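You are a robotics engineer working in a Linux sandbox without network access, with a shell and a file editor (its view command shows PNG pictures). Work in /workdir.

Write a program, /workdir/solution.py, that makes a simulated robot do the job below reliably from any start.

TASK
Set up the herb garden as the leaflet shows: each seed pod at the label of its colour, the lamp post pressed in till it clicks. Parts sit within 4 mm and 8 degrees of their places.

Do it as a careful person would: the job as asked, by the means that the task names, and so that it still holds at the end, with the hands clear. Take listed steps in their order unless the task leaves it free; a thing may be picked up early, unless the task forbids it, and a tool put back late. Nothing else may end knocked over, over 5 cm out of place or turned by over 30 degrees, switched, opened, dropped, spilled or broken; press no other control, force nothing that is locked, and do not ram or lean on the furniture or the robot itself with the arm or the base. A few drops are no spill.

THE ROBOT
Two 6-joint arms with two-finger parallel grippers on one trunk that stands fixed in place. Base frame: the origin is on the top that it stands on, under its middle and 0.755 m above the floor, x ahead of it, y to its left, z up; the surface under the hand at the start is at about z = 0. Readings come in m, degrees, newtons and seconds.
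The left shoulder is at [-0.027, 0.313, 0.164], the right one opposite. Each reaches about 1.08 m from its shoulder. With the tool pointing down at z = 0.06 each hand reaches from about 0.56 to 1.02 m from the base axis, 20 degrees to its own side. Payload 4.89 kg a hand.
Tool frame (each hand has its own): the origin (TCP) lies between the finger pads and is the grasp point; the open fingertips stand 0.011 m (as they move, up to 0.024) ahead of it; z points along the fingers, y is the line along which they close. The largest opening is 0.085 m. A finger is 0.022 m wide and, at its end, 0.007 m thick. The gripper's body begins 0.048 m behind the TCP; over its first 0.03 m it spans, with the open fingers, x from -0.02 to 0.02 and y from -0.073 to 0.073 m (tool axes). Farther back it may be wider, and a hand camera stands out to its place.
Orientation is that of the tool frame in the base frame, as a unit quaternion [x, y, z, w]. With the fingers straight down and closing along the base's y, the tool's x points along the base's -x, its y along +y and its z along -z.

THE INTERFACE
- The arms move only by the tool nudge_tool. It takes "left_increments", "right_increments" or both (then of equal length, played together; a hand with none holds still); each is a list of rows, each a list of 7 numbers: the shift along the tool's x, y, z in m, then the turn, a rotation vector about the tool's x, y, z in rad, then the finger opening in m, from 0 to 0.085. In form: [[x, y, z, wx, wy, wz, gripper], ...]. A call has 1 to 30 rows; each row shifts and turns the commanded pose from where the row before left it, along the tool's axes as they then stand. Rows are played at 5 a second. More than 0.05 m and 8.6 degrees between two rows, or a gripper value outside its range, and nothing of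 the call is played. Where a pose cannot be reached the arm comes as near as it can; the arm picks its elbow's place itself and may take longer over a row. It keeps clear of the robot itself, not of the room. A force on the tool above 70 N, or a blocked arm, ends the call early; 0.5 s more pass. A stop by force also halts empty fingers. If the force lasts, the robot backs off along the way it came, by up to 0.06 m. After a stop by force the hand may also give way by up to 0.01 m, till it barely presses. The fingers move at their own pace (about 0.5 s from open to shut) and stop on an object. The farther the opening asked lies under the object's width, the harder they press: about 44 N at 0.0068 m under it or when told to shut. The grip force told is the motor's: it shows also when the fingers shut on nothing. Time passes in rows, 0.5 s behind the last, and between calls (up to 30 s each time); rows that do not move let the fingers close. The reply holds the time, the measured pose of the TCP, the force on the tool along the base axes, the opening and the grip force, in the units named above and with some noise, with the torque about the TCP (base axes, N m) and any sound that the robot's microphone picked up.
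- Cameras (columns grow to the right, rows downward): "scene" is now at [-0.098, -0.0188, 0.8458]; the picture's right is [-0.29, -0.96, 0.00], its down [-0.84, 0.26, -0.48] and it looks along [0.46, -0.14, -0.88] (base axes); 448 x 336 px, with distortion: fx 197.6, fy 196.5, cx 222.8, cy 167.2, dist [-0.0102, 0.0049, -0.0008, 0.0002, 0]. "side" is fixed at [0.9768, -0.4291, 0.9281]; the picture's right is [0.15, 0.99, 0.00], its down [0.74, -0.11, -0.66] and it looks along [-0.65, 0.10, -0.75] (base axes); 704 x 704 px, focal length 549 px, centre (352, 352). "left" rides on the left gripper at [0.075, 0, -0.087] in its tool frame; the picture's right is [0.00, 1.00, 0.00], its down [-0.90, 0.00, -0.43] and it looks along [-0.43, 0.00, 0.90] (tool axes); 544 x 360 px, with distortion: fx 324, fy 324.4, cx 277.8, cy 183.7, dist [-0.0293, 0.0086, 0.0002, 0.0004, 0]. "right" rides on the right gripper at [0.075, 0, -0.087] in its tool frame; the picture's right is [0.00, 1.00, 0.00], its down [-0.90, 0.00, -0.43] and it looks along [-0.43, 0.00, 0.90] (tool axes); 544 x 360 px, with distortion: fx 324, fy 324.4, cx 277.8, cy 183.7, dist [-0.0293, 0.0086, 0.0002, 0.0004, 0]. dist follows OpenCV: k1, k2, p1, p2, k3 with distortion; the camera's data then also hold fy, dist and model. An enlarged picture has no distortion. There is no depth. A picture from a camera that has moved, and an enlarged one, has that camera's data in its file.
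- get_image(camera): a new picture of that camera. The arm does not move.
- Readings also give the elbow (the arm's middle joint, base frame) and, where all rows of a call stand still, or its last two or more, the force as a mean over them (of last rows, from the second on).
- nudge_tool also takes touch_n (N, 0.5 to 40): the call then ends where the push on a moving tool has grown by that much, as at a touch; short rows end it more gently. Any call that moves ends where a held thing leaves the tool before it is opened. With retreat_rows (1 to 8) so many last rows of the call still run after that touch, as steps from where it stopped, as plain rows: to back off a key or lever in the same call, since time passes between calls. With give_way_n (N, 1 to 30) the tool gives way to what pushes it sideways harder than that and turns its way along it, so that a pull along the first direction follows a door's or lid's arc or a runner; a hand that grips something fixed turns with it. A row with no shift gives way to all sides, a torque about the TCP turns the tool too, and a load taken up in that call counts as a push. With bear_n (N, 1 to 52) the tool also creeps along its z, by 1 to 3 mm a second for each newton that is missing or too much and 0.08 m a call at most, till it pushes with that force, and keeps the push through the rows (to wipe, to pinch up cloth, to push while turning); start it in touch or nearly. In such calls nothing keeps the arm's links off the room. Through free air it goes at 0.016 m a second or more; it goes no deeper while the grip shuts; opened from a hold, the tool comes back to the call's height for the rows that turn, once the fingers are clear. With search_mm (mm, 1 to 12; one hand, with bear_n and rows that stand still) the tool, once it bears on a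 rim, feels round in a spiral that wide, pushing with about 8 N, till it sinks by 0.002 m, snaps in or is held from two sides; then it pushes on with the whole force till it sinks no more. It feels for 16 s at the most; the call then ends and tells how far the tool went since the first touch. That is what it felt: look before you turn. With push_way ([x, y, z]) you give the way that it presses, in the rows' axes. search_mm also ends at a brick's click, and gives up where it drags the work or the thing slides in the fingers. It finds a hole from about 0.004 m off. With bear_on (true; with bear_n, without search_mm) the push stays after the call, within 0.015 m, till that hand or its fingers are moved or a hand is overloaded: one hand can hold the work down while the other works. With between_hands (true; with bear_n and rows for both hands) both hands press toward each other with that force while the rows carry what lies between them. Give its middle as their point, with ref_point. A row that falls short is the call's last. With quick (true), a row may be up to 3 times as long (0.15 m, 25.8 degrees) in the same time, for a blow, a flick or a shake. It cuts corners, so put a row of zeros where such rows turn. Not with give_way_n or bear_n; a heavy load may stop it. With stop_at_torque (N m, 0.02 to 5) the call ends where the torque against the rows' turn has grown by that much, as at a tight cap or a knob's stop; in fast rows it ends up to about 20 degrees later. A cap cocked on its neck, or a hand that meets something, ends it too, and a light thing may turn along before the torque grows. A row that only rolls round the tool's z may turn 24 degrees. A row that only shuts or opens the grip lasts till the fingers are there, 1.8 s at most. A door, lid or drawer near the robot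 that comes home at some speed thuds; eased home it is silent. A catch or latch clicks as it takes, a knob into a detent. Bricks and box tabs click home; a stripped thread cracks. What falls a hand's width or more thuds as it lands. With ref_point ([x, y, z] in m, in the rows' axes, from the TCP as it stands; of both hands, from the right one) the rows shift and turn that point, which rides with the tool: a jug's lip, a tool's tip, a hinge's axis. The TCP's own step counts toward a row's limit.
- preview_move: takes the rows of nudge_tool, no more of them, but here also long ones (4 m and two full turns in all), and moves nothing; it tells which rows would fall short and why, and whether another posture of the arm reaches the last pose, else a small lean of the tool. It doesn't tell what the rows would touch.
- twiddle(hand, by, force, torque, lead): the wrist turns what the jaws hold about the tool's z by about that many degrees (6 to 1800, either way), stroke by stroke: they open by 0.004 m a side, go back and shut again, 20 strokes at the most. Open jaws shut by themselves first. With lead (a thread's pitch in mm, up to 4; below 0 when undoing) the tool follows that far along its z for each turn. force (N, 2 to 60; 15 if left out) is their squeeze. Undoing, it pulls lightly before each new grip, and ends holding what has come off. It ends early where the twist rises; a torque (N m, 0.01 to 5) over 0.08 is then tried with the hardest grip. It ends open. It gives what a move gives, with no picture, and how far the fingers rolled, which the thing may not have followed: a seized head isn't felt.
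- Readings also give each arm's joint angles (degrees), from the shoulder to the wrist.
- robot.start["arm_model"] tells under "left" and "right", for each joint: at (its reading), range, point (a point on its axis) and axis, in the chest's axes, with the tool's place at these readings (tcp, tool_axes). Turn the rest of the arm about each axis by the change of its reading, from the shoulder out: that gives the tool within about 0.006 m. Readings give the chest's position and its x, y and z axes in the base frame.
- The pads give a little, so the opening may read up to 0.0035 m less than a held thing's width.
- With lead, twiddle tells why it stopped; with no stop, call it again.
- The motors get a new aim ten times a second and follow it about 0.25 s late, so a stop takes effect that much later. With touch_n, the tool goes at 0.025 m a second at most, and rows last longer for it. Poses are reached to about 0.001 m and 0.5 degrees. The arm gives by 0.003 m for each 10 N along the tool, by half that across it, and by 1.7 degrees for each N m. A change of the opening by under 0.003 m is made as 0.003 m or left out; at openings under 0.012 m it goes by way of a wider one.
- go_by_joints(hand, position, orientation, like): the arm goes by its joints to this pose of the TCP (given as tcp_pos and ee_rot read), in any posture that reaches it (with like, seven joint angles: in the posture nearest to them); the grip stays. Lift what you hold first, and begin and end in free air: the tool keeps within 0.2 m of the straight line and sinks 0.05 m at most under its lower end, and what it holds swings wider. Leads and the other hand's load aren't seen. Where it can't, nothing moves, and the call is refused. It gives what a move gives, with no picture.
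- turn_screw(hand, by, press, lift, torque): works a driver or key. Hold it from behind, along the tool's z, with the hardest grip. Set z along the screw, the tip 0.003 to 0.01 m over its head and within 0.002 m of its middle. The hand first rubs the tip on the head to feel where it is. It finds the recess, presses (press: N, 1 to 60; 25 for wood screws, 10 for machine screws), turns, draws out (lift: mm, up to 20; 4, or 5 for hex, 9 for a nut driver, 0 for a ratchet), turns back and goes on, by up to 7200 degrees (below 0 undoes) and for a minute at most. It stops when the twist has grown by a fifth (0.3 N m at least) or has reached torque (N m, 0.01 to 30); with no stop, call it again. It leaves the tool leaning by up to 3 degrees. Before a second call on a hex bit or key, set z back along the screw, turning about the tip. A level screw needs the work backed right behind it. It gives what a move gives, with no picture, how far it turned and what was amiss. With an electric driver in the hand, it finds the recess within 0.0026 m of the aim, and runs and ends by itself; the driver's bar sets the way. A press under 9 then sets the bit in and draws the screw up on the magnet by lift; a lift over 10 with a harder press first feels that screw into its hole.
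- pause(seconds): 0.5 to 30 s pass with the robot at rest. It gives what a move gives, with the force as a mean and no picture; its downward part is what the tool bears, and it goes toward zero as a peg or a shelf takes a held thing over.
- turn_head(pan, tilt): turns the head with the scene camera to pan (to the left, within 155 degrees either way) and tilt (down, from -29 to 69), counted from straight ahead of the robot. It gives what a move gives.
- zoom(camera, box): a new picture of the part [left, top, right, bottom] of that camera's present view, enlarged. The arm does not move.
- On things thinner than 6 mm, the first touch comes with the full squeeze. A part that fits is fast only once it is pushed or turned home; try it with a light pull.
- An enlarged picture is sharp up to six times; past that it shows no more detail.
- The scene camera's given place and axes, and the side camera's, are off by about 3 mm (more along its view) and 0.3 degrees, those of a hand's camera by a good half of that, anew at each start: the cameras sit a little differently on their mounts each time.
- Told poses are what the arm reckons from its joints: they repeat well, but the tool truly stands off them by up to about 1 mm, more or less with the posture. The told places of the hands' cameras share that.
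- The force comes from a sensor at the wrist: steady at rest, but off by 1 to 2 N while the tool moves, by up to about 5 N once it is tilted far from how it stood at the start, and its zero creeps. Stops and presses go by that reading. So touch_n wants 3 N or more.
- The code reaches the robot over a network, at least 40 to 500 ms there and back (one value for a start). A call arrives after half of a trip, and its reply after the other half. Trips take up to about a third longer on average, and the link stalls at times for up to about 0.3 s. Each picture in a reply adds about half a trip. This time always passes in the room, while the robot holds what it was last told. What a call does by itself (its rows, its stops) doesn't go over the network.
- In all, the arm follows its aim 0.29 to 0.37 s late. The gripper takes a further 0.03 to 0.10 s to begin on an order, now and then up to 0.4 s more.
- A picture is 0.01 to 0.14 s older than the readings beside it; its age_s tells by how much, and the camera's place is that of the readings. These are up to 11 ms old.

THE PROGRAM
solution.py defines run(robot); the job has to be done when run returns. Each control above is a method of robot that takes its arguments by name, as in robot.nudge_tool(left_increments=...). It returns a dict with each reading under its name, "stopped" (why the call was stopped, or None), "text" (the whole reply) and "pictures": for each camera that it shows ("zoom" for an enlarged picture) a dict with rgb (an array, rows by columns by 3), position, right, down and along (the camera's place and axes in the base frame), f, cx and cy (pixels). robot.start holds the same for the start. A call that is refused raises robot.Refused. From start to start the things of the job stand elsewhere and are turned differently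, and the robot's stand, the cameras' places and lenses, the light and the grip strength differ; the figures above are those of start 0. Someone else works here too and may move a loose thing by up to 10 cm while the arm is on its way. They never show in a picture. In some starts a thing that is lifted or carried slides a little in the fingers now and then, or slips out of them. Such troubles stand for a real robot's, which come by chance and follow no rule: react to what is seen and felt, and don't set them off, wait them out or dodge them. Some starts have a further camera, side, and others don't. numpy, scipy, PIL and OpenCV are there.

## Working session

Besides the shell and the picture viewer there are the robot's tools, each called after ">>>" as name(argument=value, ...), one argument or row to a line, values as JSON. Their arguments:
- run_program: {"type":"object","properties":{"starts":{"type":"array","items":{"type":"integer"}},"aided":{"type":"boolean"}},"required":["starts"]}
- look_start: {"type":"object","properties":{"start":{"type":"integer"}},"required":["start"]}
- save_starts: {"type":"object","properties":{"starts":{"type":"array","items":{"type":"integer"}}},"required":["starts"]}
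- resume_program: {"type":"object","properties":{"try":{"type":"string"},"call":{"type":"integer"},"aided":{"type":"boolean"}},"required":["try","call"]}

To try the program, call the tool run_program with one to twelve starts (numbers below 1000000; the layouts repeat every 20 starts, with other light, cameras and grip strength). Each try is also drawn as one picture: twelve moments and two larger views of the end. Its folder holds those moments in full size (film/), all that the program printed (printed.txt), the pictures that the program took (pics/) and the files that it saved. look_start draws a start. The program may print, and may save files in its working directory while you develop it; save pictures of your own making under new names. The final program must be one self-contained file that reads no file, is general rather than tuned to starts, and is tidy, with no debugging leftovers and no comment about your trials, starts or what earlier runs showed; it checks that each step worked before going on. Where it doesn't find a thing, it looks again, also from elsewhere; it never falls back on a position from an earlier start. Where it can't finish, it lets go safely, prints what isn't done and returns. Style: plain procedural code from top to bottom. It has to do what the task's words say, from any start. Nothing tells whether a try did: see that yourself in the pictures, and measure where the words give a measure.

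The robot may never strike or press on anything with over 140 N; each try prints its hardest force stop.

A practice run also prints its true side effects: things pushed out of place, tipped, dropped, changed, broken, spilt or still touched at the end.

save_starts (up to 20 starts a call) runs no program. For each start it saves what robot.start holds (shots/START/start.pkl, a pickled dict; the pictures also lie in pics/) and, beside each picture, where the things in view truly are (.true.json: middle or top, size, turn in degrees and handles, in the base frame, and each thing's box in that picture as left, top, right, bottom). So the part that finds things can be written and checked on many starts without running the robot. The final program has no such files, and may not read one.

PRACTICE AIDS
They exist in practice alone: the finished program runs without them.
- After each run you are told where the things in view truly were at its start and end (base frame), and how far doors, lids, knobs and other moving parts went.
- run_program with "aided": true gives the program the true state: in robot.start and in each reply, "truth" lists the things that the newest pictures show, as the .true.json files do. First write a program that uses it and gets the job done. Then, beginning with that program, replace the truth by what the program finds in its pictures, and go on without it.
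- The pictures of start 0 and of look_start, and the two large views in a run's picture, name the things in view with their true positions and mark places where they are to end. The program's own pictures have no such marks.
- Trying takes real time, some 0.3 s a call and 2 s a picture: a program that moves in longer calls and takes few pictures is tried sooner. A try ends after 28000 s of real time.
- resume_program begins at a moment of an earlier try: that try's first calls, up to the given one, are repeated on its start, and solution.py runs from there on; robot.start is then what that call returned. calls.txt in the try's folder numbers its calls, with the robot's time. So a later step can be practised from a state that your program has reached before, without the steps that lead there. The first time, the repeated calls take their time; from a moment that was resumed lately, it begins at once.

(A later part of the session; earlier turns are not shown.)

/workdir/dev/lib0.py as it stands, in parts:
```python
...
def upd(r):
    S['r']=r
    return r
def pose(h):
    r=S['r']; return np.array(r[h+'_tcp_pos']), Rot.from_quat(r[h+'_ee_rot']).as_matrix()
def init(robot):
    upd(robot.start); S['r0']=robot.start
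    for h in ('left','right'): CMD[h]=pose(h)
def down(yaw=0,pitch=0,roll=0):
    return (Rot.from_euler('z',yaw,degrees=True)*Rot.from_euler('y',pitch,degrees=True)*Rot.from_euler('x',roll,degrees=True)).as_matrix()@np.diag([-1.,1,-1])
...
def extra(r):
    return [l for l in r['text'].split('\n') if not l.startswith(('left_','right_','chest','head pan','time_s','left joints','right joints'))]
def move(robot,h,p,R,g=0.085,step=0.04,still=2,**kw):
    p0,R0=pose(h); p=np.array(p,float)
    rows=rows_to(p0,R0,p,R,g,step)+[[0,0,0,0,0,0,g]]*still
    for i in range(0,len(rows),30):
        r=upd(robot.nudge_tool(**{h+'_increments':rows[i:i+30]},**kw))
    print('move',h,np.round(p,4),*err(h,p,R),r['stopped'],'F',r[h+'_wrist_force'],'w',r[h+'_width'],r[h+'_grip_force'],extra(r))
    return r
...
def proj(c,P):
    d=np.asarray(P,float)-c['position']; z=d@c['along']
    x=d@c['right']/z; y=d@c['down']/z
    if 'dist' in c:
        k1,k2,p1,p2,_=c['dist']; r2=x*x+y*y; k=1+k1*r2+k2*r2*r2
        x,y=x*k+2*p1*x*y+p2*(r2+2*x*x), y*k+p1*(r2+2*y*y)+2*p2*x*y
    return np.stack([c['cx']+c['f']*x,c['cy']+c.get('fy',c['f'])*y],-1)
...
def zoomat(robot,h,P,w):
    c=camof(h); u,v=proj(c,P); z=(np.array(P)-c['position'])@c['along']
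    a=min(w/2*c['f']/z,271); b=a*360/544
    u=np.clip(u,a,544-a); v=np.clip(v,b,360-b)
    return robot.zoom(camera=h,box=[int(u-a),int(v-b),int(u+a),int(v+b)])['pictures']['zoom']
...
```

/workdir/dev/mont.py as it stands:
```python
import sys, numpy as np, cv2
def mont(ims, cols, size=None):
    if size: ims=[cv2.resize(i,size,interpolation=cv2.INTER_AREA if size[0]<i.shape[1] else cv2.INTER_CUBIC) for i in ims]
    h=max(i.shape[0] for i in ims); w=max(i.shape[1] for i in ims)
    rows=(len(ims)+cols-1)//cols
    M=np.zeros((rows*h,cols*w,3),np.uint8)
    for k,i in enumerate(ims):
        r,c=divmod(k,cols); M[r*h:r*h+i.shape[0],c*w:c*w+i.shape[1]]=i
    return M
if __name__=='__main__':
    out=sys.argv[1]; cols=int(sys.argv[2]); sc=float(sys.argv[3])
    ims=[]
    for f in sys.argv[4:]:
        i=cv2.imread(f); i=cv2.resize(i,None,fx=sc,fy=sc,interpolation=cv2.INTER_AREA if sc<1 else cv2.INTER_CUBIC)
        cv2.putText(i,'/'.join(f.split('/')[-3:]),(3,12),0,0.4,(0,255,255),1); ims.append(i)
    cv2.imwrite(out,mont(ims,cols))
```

View /workdir/tmp/b.png

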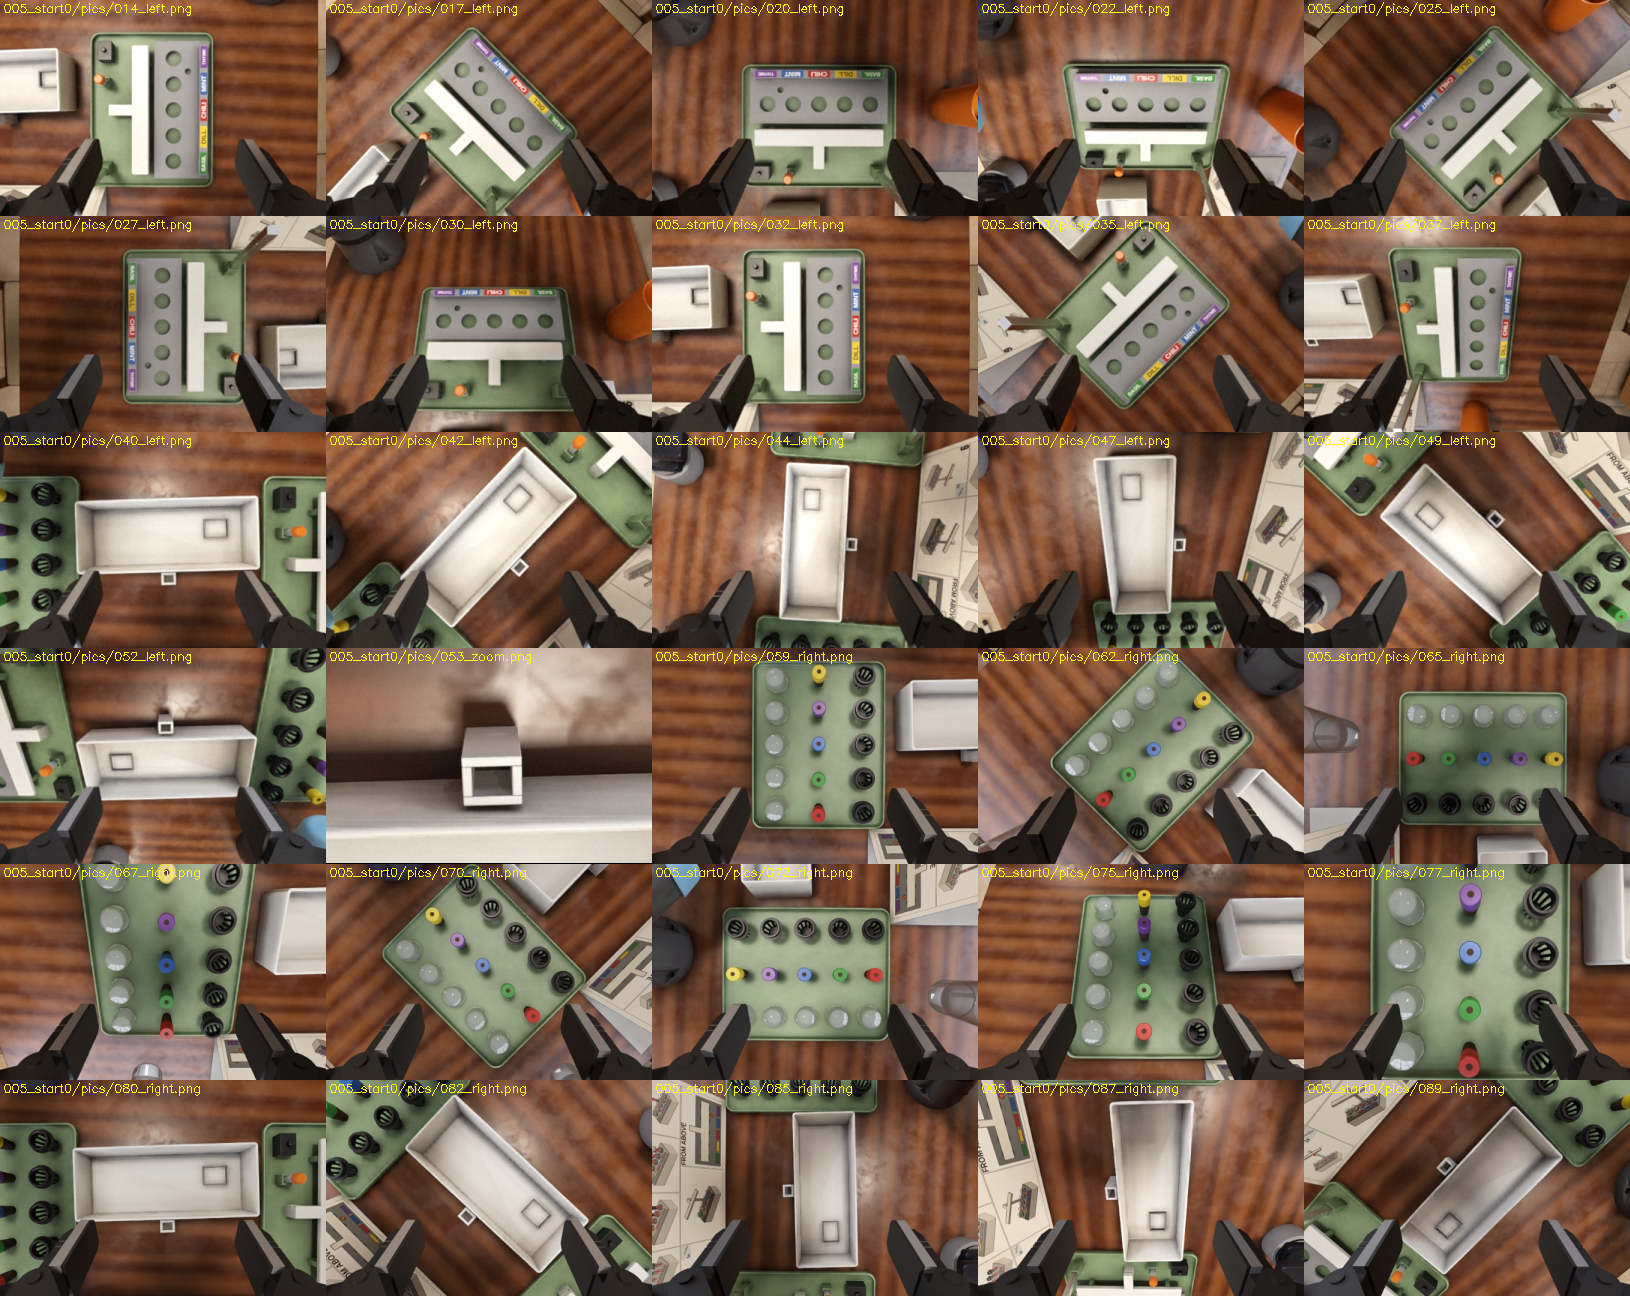

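```bash
cd /workdir; cat > dev/v0.py <<'E'
import numpy as np, cv2, json, glob
from scipy.spatial.transform import Rotation as Rot
from scipy.optimize import least_squares
def load(f):
    c=json.load(open(f[:-4]+'.json')); c={k:(np.array(v) if isinstance(v,list) else v) for k,v in c.items()}
    c['rgb']=cv2.imread(f)[...,::-1].copy()
    R=np.stack([c['right'],c['down'],c['along']],1); U,_,V=np.linalg.svd(R)
    c['R0']=U@V; c['p0']=c['position']; c['R']=c['R0']; c['p']=c['p0']; c['name']=f
    c['img']=cv2.GaussianBlur(c['rgb'].astype(np.float32),(0,0),0.6)
    return c
def corr(c,x):
    d=dict(c); d['p']=c['p0']+c['R0']@(np.array(x[:3])*1e-3); d['R']=c['R0']@Rot.from_rotvec(np.radians(x[3:6])).as_matrix(); return d
def proj(c,P):
    q=(np.asarray(P,float)-c['p'])@c['R']; x=q[...,0]/q[...,2]; y=q[...,1]/q[...,2]
    if 'dist' in c:
        k1,k2,p1,p2,_=c['dist']; r2=x*x+y*y; k=1+k1*r2+k2*r2*r2
        x,y=x*k+2*p1*x*y+p2*(r2+2*x*x), y*k+p1*(r2+2*y*y)+2*p2*x*y
    return np.stack([c['cx']+OFF+c['f']*x,c['cy']+OFF+c.get('fy',c['f'])*y],-1)
OFF=0.0
def ray(c,uv):
    uv=np.asarray(uv,float); x0=(uv[...,0]-c['cx']-OFF)/c['f']; y0=(uv[...,1]-c['cy']-OFF)/c.get('fy',c['f']); x,y=x0,y0
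    if 'dist' in c:
        k1,k2,p1,p2,_=c['dist']
        for _ in range(5):
            r2=x*x+y*y; k=1+k1*r2+k2*r2*r2
            x,y=(x0-2*p1*x*y-p2*(r2+2*x*x))/k,(y0-p1*(r2+2*y*y)-2*p2*x*y)/k
    return np.stack([x,y,np.ones_like(x)],-1)@c['R'].T
def hit(c,uv,z):
    d=ray(c,uv); return c['p']+d*((z-c['p'][2])/d[...,2:3])
def samp(img,uv):
    uv=uv.astype(np.float32); return cv2.remap(img,uv[...,0],uv[...,1],cv2.INTER_LINEAR,borderMode=cv2.BORDER_REPLICATE)
def circle(c,r,n=36):
    a=np.arange(n)*2*np.pi/n; e=np.stack([np.cos(a),np.sin(a),0*a],1); return np.array(c)+r*e, np.stack([-np.sin(a),np.cos(a),0*a],1)
def line(a,b,n):
    a=np.array(a,float);b=np.array(b,float);t=(np.arange(n)+.5)/n; return a+t[:,None]*(b-a), np.tile((b-a)/np.linalg.norm(b-a),(n,1))
def rect(x0,x1,y0,y1,z,nx=20,ny=8):
    return cat(line([x0,y0,z],[x1,y0,z],nx),line([x1,y0,z],[x1,y1,z],ny),line([x1,y1,z],[x0,y1,z],nx),line([x0,y1,z],[x0,y0,z],ny))
def cat(*m): return np.vstack([a[0] for a in m]),np.vstack([a[1] for a in m])
def place(m,x,y,yaw,z=0):
    R=Rot.from_euler('z',yaw,degrees=True).as_matrix(); return m[0]@R.T+[x,y,z], m[1]@R.T
def edges(c,P,T,rng,thr=3):
    u=proj(c,P); t=proj(c,P+1e-4*T)-u; t/=np.linalg.norm(t,axis=1,keepdims=True)+1e-12; n=np.stack([-t[:,1],t[:,0]],1)
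    s=np.arange(-rng-1,rng+1.01,0.5)
    pr=sum(samp(c['img'],u[:,None]+s[None,:,None]*n[:,None]+k*t[:,None]) for k in(-1,0,1))/3
    g=np.linalg.norm(pr[:,2:]-pr[:,:-2],axis=2); s=s[1:-1]
    pk=(g[:,1:-1]>=g[:,:-2])&(g[:,1:-1]>g[:,2:]); w=g[:,1:-1]*pk*np.exp(-.5*(s[1:-1]/rng*1.3)**2)
    i=w.argmax(1)+1; k=np.arange(len(i)); a,b,d=g[k,i-1],g[k,i],g[k,i+1]
    off=s[i]+0.25*(a-d)/np.minimum(a-2*b+d,-1e-6)
    H,W=c['img'].shape[:2]
    ok=(w.max(1)>thr)&(u[:,0]>3)&(u[:,0]<W-4)&(u[:,1]>3)&(u[:,1]<H-4)
    return u+off[:,None]*n,n,ok
def fit(cams,model,x,rngs=(6,3,2,1.5),camf=lambda c,x:c,prior=None,fs=0.3):
    x=np.array(x,float)
    for rng in rngs:
        obs=[edges(camf(c,x),*model(x,camf(c,x)),rng) for c in cams]
        def res(x):
            r=[((proj(camf(c,x),model(x,camf(c,x))[0])-q)*n).sum(1)[ok] for c,(q,n,ok) in zip(cams,obs)]
            return np.concatenate(r+([prior(x)] if prior else []))
        s=least_squares(res,x,loss='cauchy',f_scale=max(fs,rng/6),diff_step=None,x_scale='jac',max_nfev=15); x=s.x
    r=res(x); return x,np.median(abs(r))
def draw(c,P,sc=3,box=None):
    u=proj(c,P); im=cv2.resize(c['rgb'][...,::-1],None,fx=sc,fy=sc,interpolation=cv2.INTER_CUBIC)
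    for p in u:
        if np.all(abs(p)<1e4): cv2.circle(im,tuple(np.round((p+.5)*sc-.5).astype(int)),1,(255,0,255),-1)
    if box:
        lo=np.maximum(u.min(0)*sc-box,0).astype(int); hi=(u.max(0)*sc+box).astype(int); im=im[lo[1]:hi[1],lo[0]:hi[0]]
    return im
E
cat > dev/m1.py <<'E'
from v0 import *
import v0
np.set_printoptions(precision=3,suppress=True,linewidth=150)
F=sorted(glob.glob('../runs/005_start0/pics/*_left.png'))[1:]
cams=[load(f) for f in F[:10]]
def holes(x,c):
    m=cat(*[circle([k*x[9]*1e-3,x[10]*1e-3,x[12]*1e-3],x[11]*1e-3) for k in range(-2,3)],circle([x[13]*1e-3,x[14]*1e-3,x[12]*1e-3],x[15]*1e-3,16),line([-.15,.06,x[12]*1e-3],[.15,.06,x[12]*1e-3],30),line([-.15,-.03,x[12]*1e-3],[-.15,.06,x[12]*1e-3],12),line([.15,-.03,x[12]*1e-3],[.15,.06,x[12]*1e-3],12))
    return place(m,x[6]*1e-3,x[7]*1e-3,x[8])
x0=[0]*6+[375,231,-180,56,18,17,16,84,-14,6.5]
x,e=fit(cams,holes,x0,camf=corr,rngs=(5,4,3,2,2))
print(x,e)
xl=x
F=sorted(glob.glob('../runs/005_start0/pics/*_right.png'))[1:]
cams=[load(f) for f in F[:8]]
def pods(x,c):
    return cat(*[circle([x[6+2*k]*1e-3,x[7+2*k]*1e-3,x[16]*1e-3],x[17]*1e-3,16) for k in range(5)])
x0=[0]*6+[247,-465,311,-465,375,-465,439,-465,503,-465,62,4]
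x,e=fit(cams,pods,x0,camf=corr,rngs=(3,3,2,2))
print(x,e)
np.save('../tmp/cal0.npy',np.array([xl[:6],x[:6]]))
for c in cams:
    y,e=fit([corr(c,x)],lambda y,c:place(pods(x,c),y[0]*1e-3,y[1]*1e-3,0),[0.01,0.01],rngs=(2,2)); print(y,e)
for c in [load(f) for f in sorted(glob.glob('../runs/005_start0/pics/*_left.png'))[1:11]]:
    y,e=fit([corr(c,xl)],lambda y,c:place(holes(xl,c),y[0]*1e-3,y[1]*1e-3,0),[0.01,0.01],rngs=(2,2)); print(y,e)
E
cd dev; python3 m1.py
```

```text
[  -0.51     1.149   -0.872    0.063   -0.153   -0.018  375.924  230.992 -180.169   55.949   17.68    16.912   18.29    83.993  -13.214    6.36 ] 0.09293507011163332
[  -0.591   -0.258    3.164   -0.17     0.205   -0.479  246.966 -465.759  310.909 -465.384  374.893 -465.08   438.936 -464.805  503.003 -464.467
   61.627    3.674] 0.12364626753189169
[-0.158 -0.325] 0.05672982334622616
[-0.036 -0.122] 0.07051483079696472
[-0.195  0.134] 0.055924862325215985
[ 0.136 -0.027] 0.05308112409054919
[-0.047  0.018] 0.03718799786146296
[0.106 0.185] 0.07506889421449264
[ 0.189 -0.004] 0.09897878570524551
[-0.029  0.109] 0.22052474899765187
[0.139 0.167] 0.06921447873441855
[0.06  0.043] 0.06150645367205862
[0.049 0.191] 0.07858735688439036
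[-0.152 -0.135] 0.11685601801896561
[0.013 0.077] 0.05777128559684924
[ 0.034 -0.015] 0.07273464063610545
[-0.065 -0.301] 0.10553575038836466
[-0.042 -0.014] 0.06932402189419623
[-0.136 -0.107] 0.07782665767564437
[ 0.081 -0.095] 0.08828225940891801
```

```bash
cd /workdir/dev; cat > m2.py <<'E'
from v0 import *
import v0
from mont import mont
np.set_printoptions(precision=2,suppress=True,linewidth=150)
cal=np.load('../tmp/cal0.npy')
def L(run,ns,h=0): return [corr(load(glob.glob(f'../runs/{run}_start0/pics/{n:03d}_*.png')[0]),cal[h]) for n in ns]
A=L('005',[14,17,20,22,25,27,30,32,35,37]); Z=L('003',[20,21,22,26,27,28,29])
ims=[]
def go(name,cams,m,x0,rngs=(4,3,2,2),show=(0,)):
    mm=lambda x,c:tuple(a*s for a,s in zip(m(x,c),(1e-3,1)))
    x,e=fit(cams,mm,x0,rngs=rngs); print(name,x,round(e,2))
    for i in show: 
        im=draw(cams[i],mm(x,cams[i])[0],box=30); s=400/max(im.shape[:2]); ims.append(cv2.resize(im,None,fx=s,fy=s,interpolation=cv2.INTER_AREA))
    return x
if __name__=='__main__':
  for off in (0,-0.5):
    v0.OFF=off
    for c in L('003',[19,20]):
        go('holes off%g'%off,[c],lambda x,c:place(cat(*[circle([k*56,18,18.3],17) for k in range(-2,3)]),*x),[375.9,231,-180.1],show=())
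  v0.OFF=0
  go('lampbar',A,lambda x,c:rect(*x),[235,515,122,158,36])
  go('lamparm',A,lambda x,c:cat(line([x[0],x[2],x[3]],[x[0],118,x[3]],10),line([x[1],x[2],x[3]],[x[1],118,x[3]],10),line([x[0],x[2],x[3]],[x[1],x[2],x[3]],10)),[364,386,76,36])
  go('circ',[A[i] for i in (0,1,2,4,7,8,9)],lambda x,c:rect(*x,8,8),[230,270,52,82,36])
  go('label',A,lambda x,c:cat(*[rect(375.9+k*56-x[0],375.9+k*56+x[0],x[1],x[2],x[3],8,4) for k in range(-2,3)]),[23,272,287,32])
  go('gaugecap',A,lambda x,c:circle(x[:3],x[3],20),[315.5,67,71,7],rngs=(2,2,1.5))
  T=L('005',[40,42,44,47,49,52])
  tp=lambda m,x:place(m,x[0],x[1],x[2])
  xt=go('tank',T,lambda x,c:tp(cat(line([-140,-x[4],x[5]],[140,-x[4],x[5]],30),line([-140,x[4],x[5]],[140,x[4],x[5]],30),line([x[3],-50,x[5]],[x[3],50,x[5]],15),line([-x[3],-50,x[5]],[-x[3],50,x[5]],15)),x),[322,-156.4,-88,150,60,75])
  go('socket in',T,lambda x,c:tp(rect(*x,5,5),xt),[-7.5,7.5,65,80,70],rngs=(3,2,1.5))
  go('socket out',T,lambda x,c:tp(cat(line([x[0],x[2],x[3]],[x[0],64,x[3]],6),line([x[1],x[2],x[3]],[x[1],64,x[3]],6),line([x[0],x[2],x[3]],[x[1],x[2],x[3]],6)),xt),[-11.5,11.5,84,70],rngs=(3,2,1.5))
  go('frame',T,lambda x,c:tp(rect(*x,8,8),xt),[-125,-75,-38,2,9],rngs=(3,2,1.5))
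  go('frame z',L('003',[11]),lambda x,c:tp(rect(*x,9,8,8),xt),[-125,-75,-38,2],rngs=(12,6,3))
  cv2.imwrite('../tmp/a.png',mont(ims,4))
E
python3 m2.py
```

```text
holes off0 [ 375.92  231.16 -180.2 ] 0.13
holes off0 [ 376.16  230.97 -180.16] 0.15
holes off-0.5 [ 376.57  230.51 -180.2 ] 0.14
holes off-0.5 [ 376.49  230.63 -180.16] 0.15
lampbar [235.   507.52 122.   158.    36.  ] 1.43
lamparm [364.18 386.91  78.11  39.81] 0.09
circ [230.54 270.23  48.    82.45  34.78] 0.22
label [ 22.82 271.86 285.14  32.5 ] 0.27
gaugecap [315.62  66.99  71.38   7.45] 0.31
tank [ 322.51 -156.47  -88.39  149.39   59.86   76.85] 0.16
socket in [-8.03  7.9  66.1  78.3  69.41] 0.22
socket out [-11.5  11.5  84.   70. ] 0.85
frame [-125.94  -74.76  -37.      3.45   12.33] 0.36
frame z [-125.76  -75.28  -37.76    2.  ] 0.65
```

View /workdir/tmp/a.png

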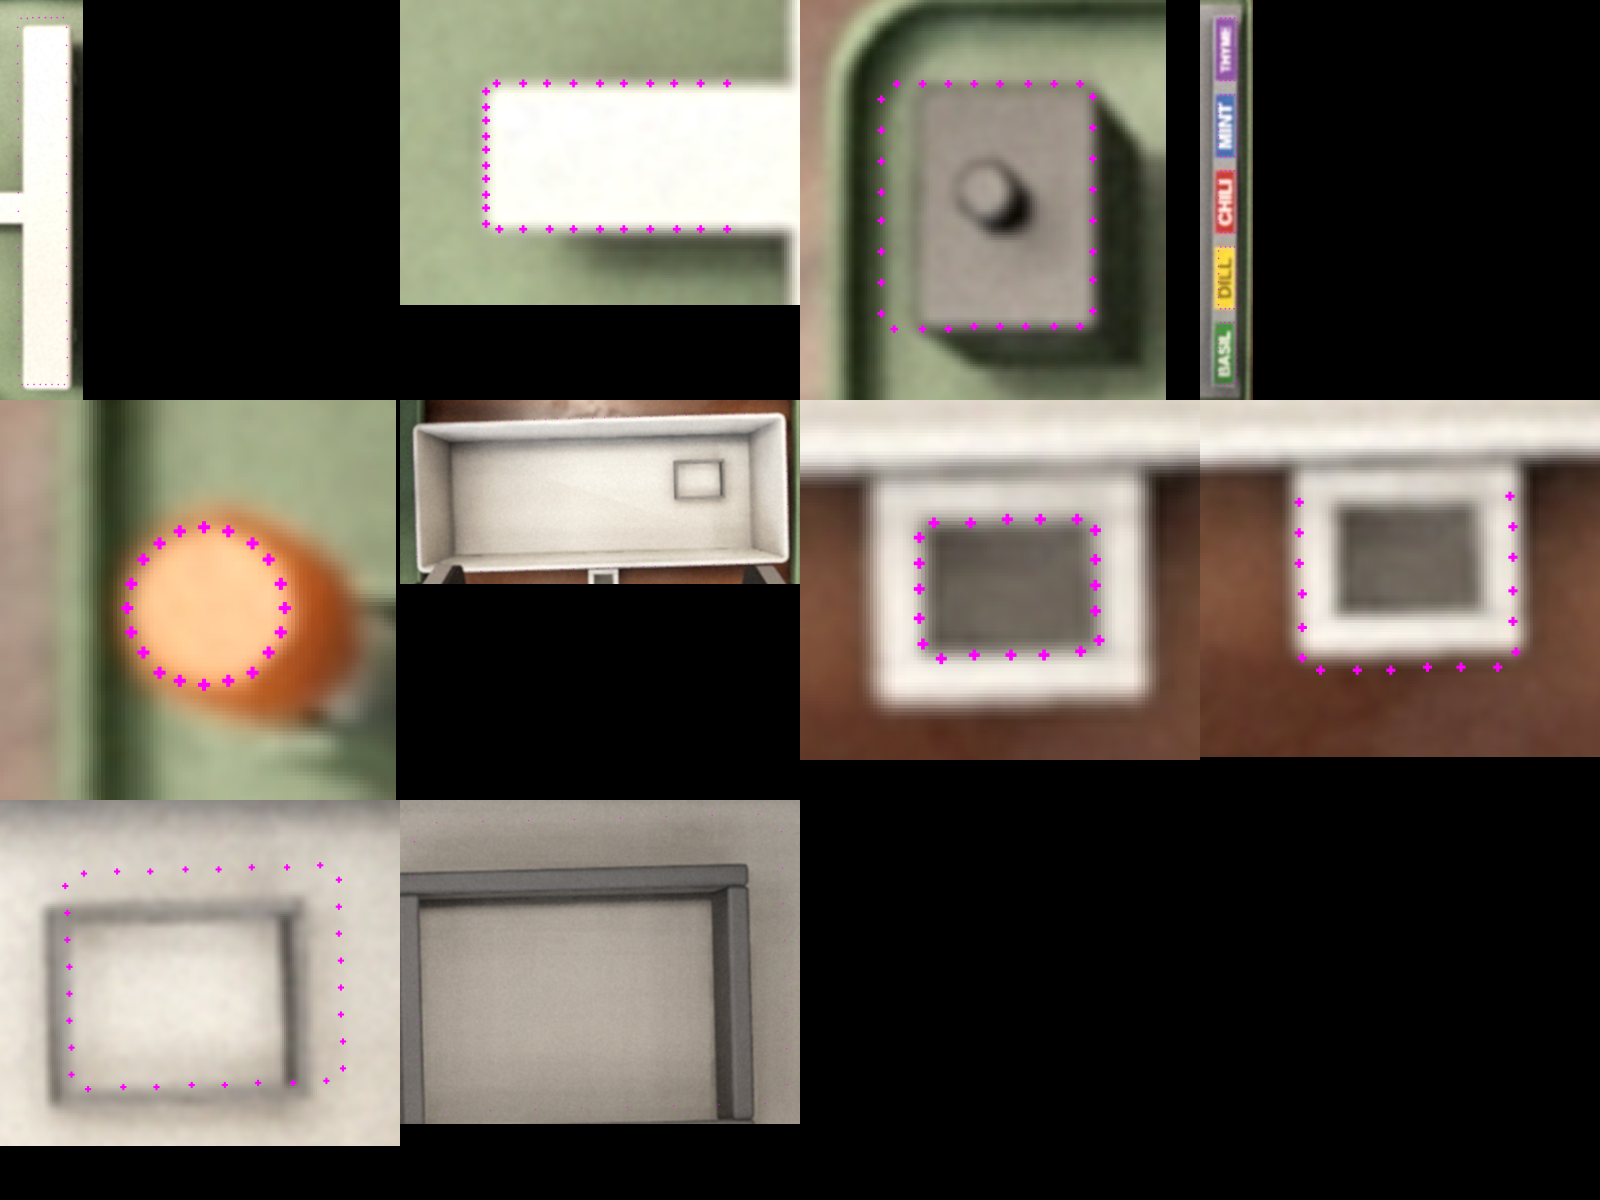

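```bash
cd /workdir/dev; sed -i 's/^OFF=0.0/OFF=-0.5/' v0.py; python3 m1.py | head -3; cat >> v0.py <<'E'
def ortho(c,z,x0,x1,y0,y1,res,fr=(0,0,0),step=5):
    X,Y=np.meshgrid(np.arange(x0,x1,res),np.arange(y1,y0,-res)); P=np.stack([X,Y,np.full_like(X,z)],-1)
    P=P@Rot.from_euler('z',fr[2],degrees=True).as_matrix().T+[fr[0],fr[1],0]
    im=samp(c['rgb'][...,::-1].copy(),proj(c,P*1e-3))
    for x in range(int(np.ceil(x0/step))*step,int(x1),step):
        u=int(round((x-x0)/res)); cv2.line(im,(u,0),(u,8),(0,255,255),1)
        if x%(2*step)==0: cv2.putText(im,str(x),(u-10,20),0,0.35,(0,255,255),1)
    for y in range(int(np.ceil(y0/step))*step,int(y1),step):
        v=int(round((y1-y)/res)); cv2.line(im,(0,v),(8,v),(0,255,255),1)
        if y%(2*step)==0: cv2.putText(im,str(y),(10,v+4),0,0.35,(0,255,255),1)
    return im
E
cat > m3.py <<'E'
from m2 import *
go('lampbar',A,lambda x,c:rect(*x),[241,511,126,160,39.8],show=())
go('circ',[A[i] for i in (0,1,2,4,7,8,9)],lambda x,c:rect(*x,8,8),[230.5,270.3,52,82,36],rngs=(2,1.5),show=())
T=L('005',[40,42,44,47,49,52]); tp=lambda m,x:place(m,x[0],x[1],x[2])
xt=go('tank',T,lambda x,c:tp(cat(line([-140,-x[4],x[5]],[140,-x[4],x[5]],30),line([-140,x[4],x[5]],[140,x[4],x[5]],30),line([x[3],-50,x[5]],[x[3],50,x[5]],15),line([-x[3],-50,x[5]],[-x[3],50,x[5]],15)),x),[322,-156.4,-88,150,60,75],show=())
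go('frame',T,lambda x,c:tp(rect(*x,8,8),xt),[-116,-68,-33,5,9],rngs=(4,3,2,1.5),show=())
go('socket out',T,lambda x,c:tp(cat(line([x[0],x[2],x[3]],[x[0],64,x[3]],6),line([x[1],x[2],x[3]],[x[1],64,x[3]],6),line([x[0],x[2],x[3]],[x[1],x[2],x[3]],6)),xt),[-12.5,12.5,82.5,70],rngs=(3,2,1.5),show=())
B=L('003',[9,11,12]); R=L('004',[6,7,8,38,39,40],1); S=L('005',[53])
o=[ortho(B[0],69.5,-25,25,50,95,.12,xt),ortho(B[1],9,-125,-60,-45,15,.15,xt),ortho(Z[0],32,225,300,240,300,.18),ortho(Z[1],39,285,345,45,95,.15),
 ortho(R[0],53,350,400,-405,-355,.125),ortho(R[1],62,350,400,-490,-440,.125),ortho(R[2],6,345,405,-580,-520,.15)]
cv2.imwrite('../tmp/a.png',mont(o,4))
# post: triangulate top
def post(x,c): return rect(x[0]-x[2],x[0]+x[2],x[1]-x[3],x[1]+x[3],x[4],5,5)
for n in (25,27,35):
    c=L('005',[n])[0]
    for z in (180,200,220): print(n,z,proj(c,np.array([505,67,z])*1e-3))
E
python3 m3.py
```

```text
[  -0.922    0.779   -0.882    0.101   -0.185   -0.059  375.897  230.997 -180.126   55.951   17.682   16.911   18.305   83.998  -13.204    6.361] 0.09316677908323509
[  -0.624   -0.224    3.209   -0.078    0.125   -0.505  246.918 -465.806  310.903 -465.41   374.899 -465.077  438.931 -464.777  502.962 -464.41
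   61.614    3.672] 0.12772861357191562
lampbar [240.82 510.82 125.23 161.21  36.54] 0.18
circ [230.5 270.3  52.   82.   36. ] 0.5
tank [ 322.4  -156.46  -88.35  149.56   59.93   76.48] 0.15
frame [-116.    -69.91  -33.      3.62    9.  ] 0.66
socket out [-12.32  12.22  82.49  69.47] 0.15
25 180 [508.17 186.73]
25 200 [526.83 187.34]
25 220 [548.79 188.05]
27 180 [443.85  26.61]
27 200 [457.2   13.92]
27 220 [472.91  -1.03]
35 180 [ 54.   182.46]
35 200 [ 35.82 182.6 ]
35 220 [ 14.45 182.78]
```

View /workdir/tmp/a.png

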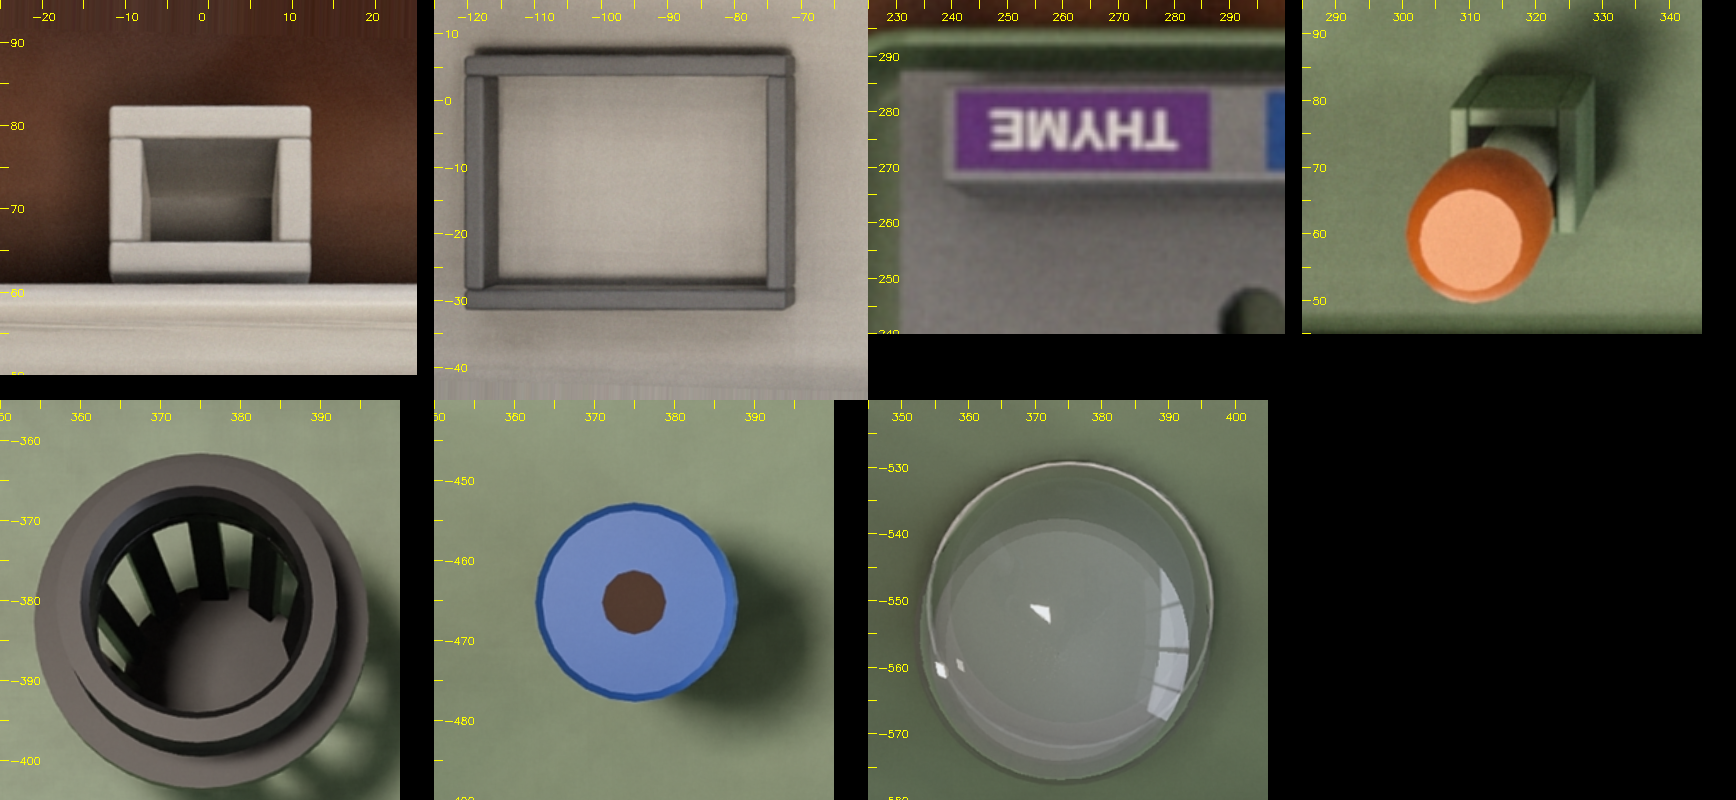

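```bash
cd /workdir
python3 - <<'E'
s=open('dev/lib0.py').read()
s=s.replace("p0,R0=pose(h); p=np.array(p,float)\n    rows=rows_to","p0,R0=CMD[h]; p=np.array(p,float); CMD[h]=(p,R)\n    rows=rows_to")
s=s.replace("    return r\nCAMP","    if r['stopped']: CMD[h]=pose(h)\n    return r\ndef grip(robot,h,g):\n    r=upd(robot.nudge_tool(**{h+'_increments':[[0,0,0,0,0,0,g]]*4})); print('grip',g,r[h+'_width'],r[h+'_grip_force'],r[h+'_wrist_force'],extra(r)); return r\nCAMP")
open('dev/lib0.py','w').write(s)
E
cat > dev/e1.py <<'E'
def run(robot):
    init(robot)
    h='left'
    move(robot,h,[0.375,0.2,0.33],down(0,0))
    move(robot,'right',[0.40,-0.45,0.30],down(0,0))
    move(robot,'right',[0.38,-0.25,0.28],down(90,-30))
    move(robot,'right',[0.38,-0.15,0.25],down(90,-64))
    def show(P,w,Ps=()):
        robot.get_image(camera='left'); zoomat(robot,'right',P,w)
        for P,w in Ps: zoomat(robot,'right',P,w)
        r=upd(robot.pause(seconds=0.5)); print('F',r['left_wrist_force'],r['left_moment'])
    def pick(x,y,z,yaw,wo,wc):
        move(robot,h,[x,y,0.3],down(yaw),wo)
        r=upd(robot.pause(seconds=0.5)); print('F0',r['left_wrist_force'],r['left_moment'])
        move(robot,h,[x,y,z+0.03],down(yaw),wo)
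        move(robot,h,[x,y,z],down(yaw),wo,step=0.01)
        robot.get_image(camera='left')
        grip(robot,h,wc)
        move(robot,h,[x,y,z+0.03],down(yaw),wc,step=0.01)
    def put(x,y,z,yaw,wo,wc):
        move(robot,h,[x,y,z+0.2],down(yaw),wc)
        move(robot,h,[x,y,z+0.04],down(yaw),wc)
        move(robot,h,[x,y,z-0.003],down(yaw),wc,step=0.01,touch_n=4)
        grip(robot,h,wo)
        move(robot,h,[x,y,0.3],down(yaw),wo)
    a=(0.3757,0.2795,0.018+0.026,0,0.04,0.0)
    pick(*a)
    move(robot,h,[0.3757,0.2795,0.2],down(0),0)
    show([0.375,0.2,0.17],0.36,[([0.24,0.2,0.17],0.1)])
    put(*a)
    a=(0.3756,0.105,0.046,90,0.045,0.0)
    pick(*a)
    move(robot,h,[0.3756,0.105,0.26],down(90),0)
    show([0.375,0.1,0.23],0.32,[([0.375,0.09,0.23],0.08)])
    move(robot,h,[0.33,0.105,0.28],down(0),0)
    show([0.32,0.1,0.25],0.12)
    move(robot,h,[0.33,0.105,0.28],down(0,0,-60),0)
    show([0.32,0.09,0.27],0.12)
    move(robot,h,[0.33,0.105,0.28],down(90),0)
    put(*a)
    a=(0.3156,0.067,0.080,90,0.04,0.0)
    pick(*a)
    move(robot,h,[0.3156,0.067,0.2],down(90),0)
    show([0.3156,0.067,0.16],0.14)
    put(*a)
    zoomat(robot,'right',[0.505,0.067,0.11],0.36)
E
cat dev/lib0.py dev/e1.py > solution.py
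```

```text
(no output)
```

>>> run_program(
  starts=[0],
)

```text
start 0: the program ran to its end; ended at 105 s after 64 calls; force stops 0; side effects: none; picture: runs/006_start0/film.png
truly, at the start (base frame, m): herb garden tank middle [0.334, -0.156, 0.038], turned -88.0 degrees; water circulator middle [0.25, 0.067, 0.025], turned 0.0 degrees; planting deck middle [0.375, 0.231, 0.019], turned -180.0 degrees; water gauge middle [0.315, 0.067, 0.039], turned -90.0 degrees; net basket middle [0.247, -0.38, 0.03], turned -90.0 degrees; sprouting dome middle [0.247, -0.55, 0.024], turned -90.0 degrees; net basket middle [0.311, -0.38, 0.03], turned -90.0 degrees; sprouting dome middle [0.311, -0.55, 0.024], turned -90.0 degrees; net basket middle [0.375, -0.38, 0.03], turned -90.0 degrees; sprouting dome middle [0.375, -0.55, 0.024], turned -90.0 degrees; net basket middle [0.439, -0.38, 0.03], turned -90.0 degrees; sprouting dome middle [0.439, -0.55, 0.024], turned -90.0 degrees; net basket middle [0.503, -0.38, 0.03], turned -90.0 degrees; sprouting dome middle [0.503, -0.55, 0.024], turned -90.0 degrees; green seed pod middle [0.439, -0.465, 0.034], turned -90.0 degrees; yellow seed pod middle [0.247, -0.465, 0.034], turned -90.0 degrees
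truly, at the end (base frame, m): herb garden tank middle [0.334, -0.156, 0.038], turned -88.0 degrees; water circulator middle [0.25, 0.067, 0.025], turned 0.0 degrees; planting deck middle [0.375, 0.234, 0.019], turned 180.0 degrees; water gauge middle [0.315, 0.067, 0.039], turned -90.0 degrees; net basket middle [0.247, -0.38, 0.03], turned -90.0 degrees; sprouting dome middle [0.247, -0.55, 0.024], turned -90.0 degrees; net basket middle [0.311, -0.38, 0.03], turned -90.0 degrees; sprouting dome middle [0.311, -0.55, 0.024], turned -90.0 degrees; net basket middle [0.375, -0.38, 0.03], turned -90.0 degrees; sprouting dome middle [0.375, -0.55, 0.024], turned -90.0 degrees; net basket middle [0.439, -0.38, 0.03], turned -90.0 degrees; sprouting dome middle [0.439, -0.55, 0.024], turned -90.0 degrees; net basket middle [0.503, -0.38, 0.03], turned -90.0 degrees; sprouting dome middle [0.503, -0.55, 0.024], turned -90.0 degrees; green seed pod middle [0.439, -0.465, 0.034], turned -90.0 degrees; yellow seed pod middle [0.247, -0.465, 0.034], turned -90.0 degrees
, -0.01]
move left [0.33  0.105 0.28 ] [-0.5  0.2  0.6] [-0.26  0.27  0.24] None F [1.1, -0.1, -1.2] w 0.0228 44.0 []
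F [0.7, 0.2, -1.2] [-0.09, 0.08, -0.01]
move left [0.33  0.105 0.28 ] [-1.1  0.   0.4] [ 0.08 -0.24 -0.32] None F [0.7, 0.4, -1.5] w 0.0228 43.6 []
move left [0.3756 0.105  0.246 ] [-0.3  0.8  0.4] [0.24 0.08 0.16] None F [0.3, 0.5, -0.5] w 0.0228 43.4 []
move left [0.3756 0.105  0.086 ] [-0.9  0.5  0.4] [0.24 0.08 0.16] None F [0.3, 0.4, -0.8] w 0.0228 44.0 []
move left [0.3756 0.105  0.043 ] [-0.4  0.   3.5] [0.08 0.08 0.16] stopped in row 7 (left hand): the force on the tool changed by as much as was asked; the commanded pose now lies on the row's line, as far along as the tool got F [0.2, 0.3, 0.4] w 0.0228 43.3 ["stopped in row 7 (left hand): the force on the tool changed by as much as was asked; the commanded pose now lies on the row's line, as far along as the tool got"]
grip 0.045 0.0448 0.1 [0.0, 0.3, -0.2] []
move left [0.3756 0.105  0.3   ] [-0.3 -0.2  0. ] [0.08 0.08 0.16] None F [0.3, 0.5, 0.1] w 0.0452 0.1 []
move left [0.3156 0.067  0.3   ] [-0.5 -0.5 -0.3] [0.08 0.08 0.16] None F [0.4, 0.6, -0.6] w 0.0399 0.0 []
F0 [0.5, 0.7, -0.6] [-0.1, 0.09, 0.0]
move left [0.3156 0.067  0.11  ] [-0.1 -0.3  0. ] [0.08 0.08 0.16] None F [0.1, 0.4, 0.2] w 0.0399 0.1 []
move left [0.3156 0.067  0.08  ] [-0.4  0.  -0.3] [0.08 0.08 0.16] None F [0.1, 0.3, -0.1] w 0.0399 0.0 []
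grip 0.0 0.0179 43.7 [0.3, 0.0, 0.6] []
move left [0.3156 0.067  0.11  ] [-0.8  0.1  0.1] [0.08 0.08 0.16] None F [0.7, 0.4, -0.7] w 0.0179 43.7 []
move left [0.3156 0.067  0.2   ] [ 0.   0.4 -0.2] [0.08 0.08 0.16] None F [0.1, 0.9, -0.4] w 0.0179 43.8 []
F [-0.2, 0.7, -0.4] [-0.09, -0.03, -0.01]
move left [0.3156 0.067  0.28  ] [-0.1  0.1 -0.2] [0.08 0.08 0.16] None F [0.0, 0.1, -1.1] w 0.0179 44.3 []
move left [0.3156 0.067  0.12  ] [-0.3 -0.3  0.5] [0.08 0.08 0.16] None F [0.7, 0.2, -0.3] w 0.0179 43.7 []
move left [0.3156 0.067  0.077 ] [-0.4  0.   4.9] [0.08 0.08 0.16] stopped in row 6 (left hand): the force on the tool changed by as much as was asked; the commanded pose now lies on the row's line, as far along as the tool got F [0.4, 0.1, 0.8] w 0.0179 44.2 ["stopped in row 6 (left hand): the force on the tool changed by as much as was asked; the commanded pose now lies on the row's line, as far along as the tool got"]
grip 0.04 0.0399 0.0 [0.4, 0.1, -0.1] []
move left [0.3156 0.067  0.3   ] [-0.3 -0.1 -0.1] [0.08 0.08 0.16] None F [-0.3, 0.2, 0.1] w 0.0399 0.0 []
```

```bash
cd /workdir; head -32 runs/006_start0/printed.txt | cut -c1-170 | sed 's/stopped in row.*/STOP/'; python3 dev/mont.py tmp/b.png 4 0.8 $(ls runs/006_start0/pics/*.png | grep -v 000_)
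```

```text
move left [0.375 0.2   0.33 ] [-0.2  0.  -0.1] [0. 0. 0.] None F [0.3, 0.3, 0.0] w 0.0851 0.0 []
move right [ 0.4  -0.45  0.3 ] [-0.6  0.4  0.4] [0.11 0.   0.  ] None F [-0.9, -0.1, 0.1] w 0.0851 0.0 []
move right [ 0.38 -0.25  0.28] [-0.9  0.5  0.5] [ 0.33  0.02 -0.08] None F [-2.1, 0.1, 0.8] w 0.0851 0.0 []
move right [ 0.38 -0.15  0.25] [-0.1  0.5  0.4] [ 0.17  0.02 -0.18] None F [-4.3, -0.1, 2.6] w 0.0851 0.1 []
move left [0.3757 0.2795 0.3   ] [-0.2 -0.2 -0.4] [0. 0. 0.] None F [0.6, -0.2, -0.8] w 0.0399 0.2 []
F0 [0.4, -0.1, -0.8] [0.01, 0.05, 0.0]
move left [0.3757 0.2795 0.074 ] [-0.2  0.2 -0.7] [0. 0. 0.] None F [0.2, -0.3, -0.2] w 0.0399 0.1 []
move left [0.3757 0.2795 0.044 ] [-0.3  0.2 -0.4] [0. 0. 0.] None F [0.2, 0.6, -0.4] w 0.0399 0.1 []
grip 0.0 0.0179 44.1 [0.5, 0.9, -0.3] []
move left [0.3757 0.2795 0.074 ] [ 0.3 -0.1 -0.6] [0.11 0.   0.  ] None F [0.4, 0.6, -2.4] w 0.0179 43.9 []
move left [0.3757 0.2795 0.2   ] [-0.1 -0.2 -0.3] [0.11 0.   0.  ] None F [0.5, 0.5, -2.6] w 0.0179 43.4 []
F [0.4, 0.6, -2.8] [-0.03, 0.05, -0.01]
move left [0.3757 0.2795 0.244 ] [-0.1 -0.1 -0.3] [0.11 0.   0.  ] None F [0.2, 0.5, -2.5] w 0.0179 43.9 []
move left [0.3757 0.2795 0.084 ] [-0.3 -0.3 -0.4] [0.11 0.   0.  ] None F [0.1, 0.3, -2.1] w 0.0179 43.8 []
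move left [0.3757 0.2795 0.041 ] [ 0.3 -0.2  2.7] [ 0.   -0.23  0.  ] STOP
grip 0.04 0.0403 0.0 [0.3, 0.6, -0.6] []
move left [0.3757 0.2795 0.3   ] [-0.6  0.1  0. ] [ 0.   -0.23  0.  ] None F [0.8, 0.7, -0.6] w 0.0403 0.0 []
move left [0.3756 0.105  0.3   ] [-0.7  0.5 -0.4] [-0.08  0.08 -0.16] None F [0.4, 1.2, 0.0] w 0.0452 0.0 []
F0 [0.2, 1.0, 0.2] [-0.13, 0.04, -0.02]
move left [0.3756 0.105  0.076 ] [-0.6  0.2 -0.1] [-0.08  0.24 -0.16] None F [-0.1, 0.6, -0.1] w 0.0452 0.2 []
move left [0.3756 0.105  0.046 ] [-0.8  0.1  0. ] [-0.08  0.24 -0.16] None F [0.6, 0.4, -0.2] w 0.0452 0.1 []
grip 0.0 0.0228 44.5 [0.1, 0.5, -0.8] []
move left [0.3756 0.105  0.076 ] [-0.7  0.1  0. ] [-0.16  0.16 -0.16] None F [0.6, 0.5, -1.5] w 0.0228 43.8 []
move left [0.3756 0.105  0.26  ] [-1.2  0.2  0. ] [-0.16  0.16 -0.16] None F [0.5, 0.1, -1.5] w 0.0228 43.9 []
F [0.4, 0.5, -1.5] [-0.11, 0.06, 0.0]
move left [0.33  0.105 0.28 ] [-0.4  0.3  0.6] [-0.11  0.11  0.23] None F [0.7, 0.8, -1.1] w 0.0228 43.4 []
F [0.5, 0.6, -1.2] [-0.07, 0.12, -0.01]
move left [0.33  0.105 0.28 ] [-0.5  0.2  0.6] [-0.26  0.27  0.24] None F [1.1, -0.1, -1.2] w 0.0228 44.0 []
F [0.7, 0.2, -1.2] [-0.09, 0.08, -0.01]
move left [0.33  0.105 0.28 ] [-1.1  0.   0.4] [ 0.08 -0.24 -0.32] None F [0.7, 0.4, -1.5] w 0.0228 43.6 []
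move left [0.3756 0.105  0.246 ] [-0.3  0.8  0.4] [0.24 0.08 0.16] None F [0.3, 0.5, -0.5] w 0.0228 43.4 []
move left [0.3756 0.105  0.086 ] [-0.9  0.5  0.4] [0.24 0.08 0.16] None F [0.3, 0.4, -0.8] w 0.0228 44.0 []
```

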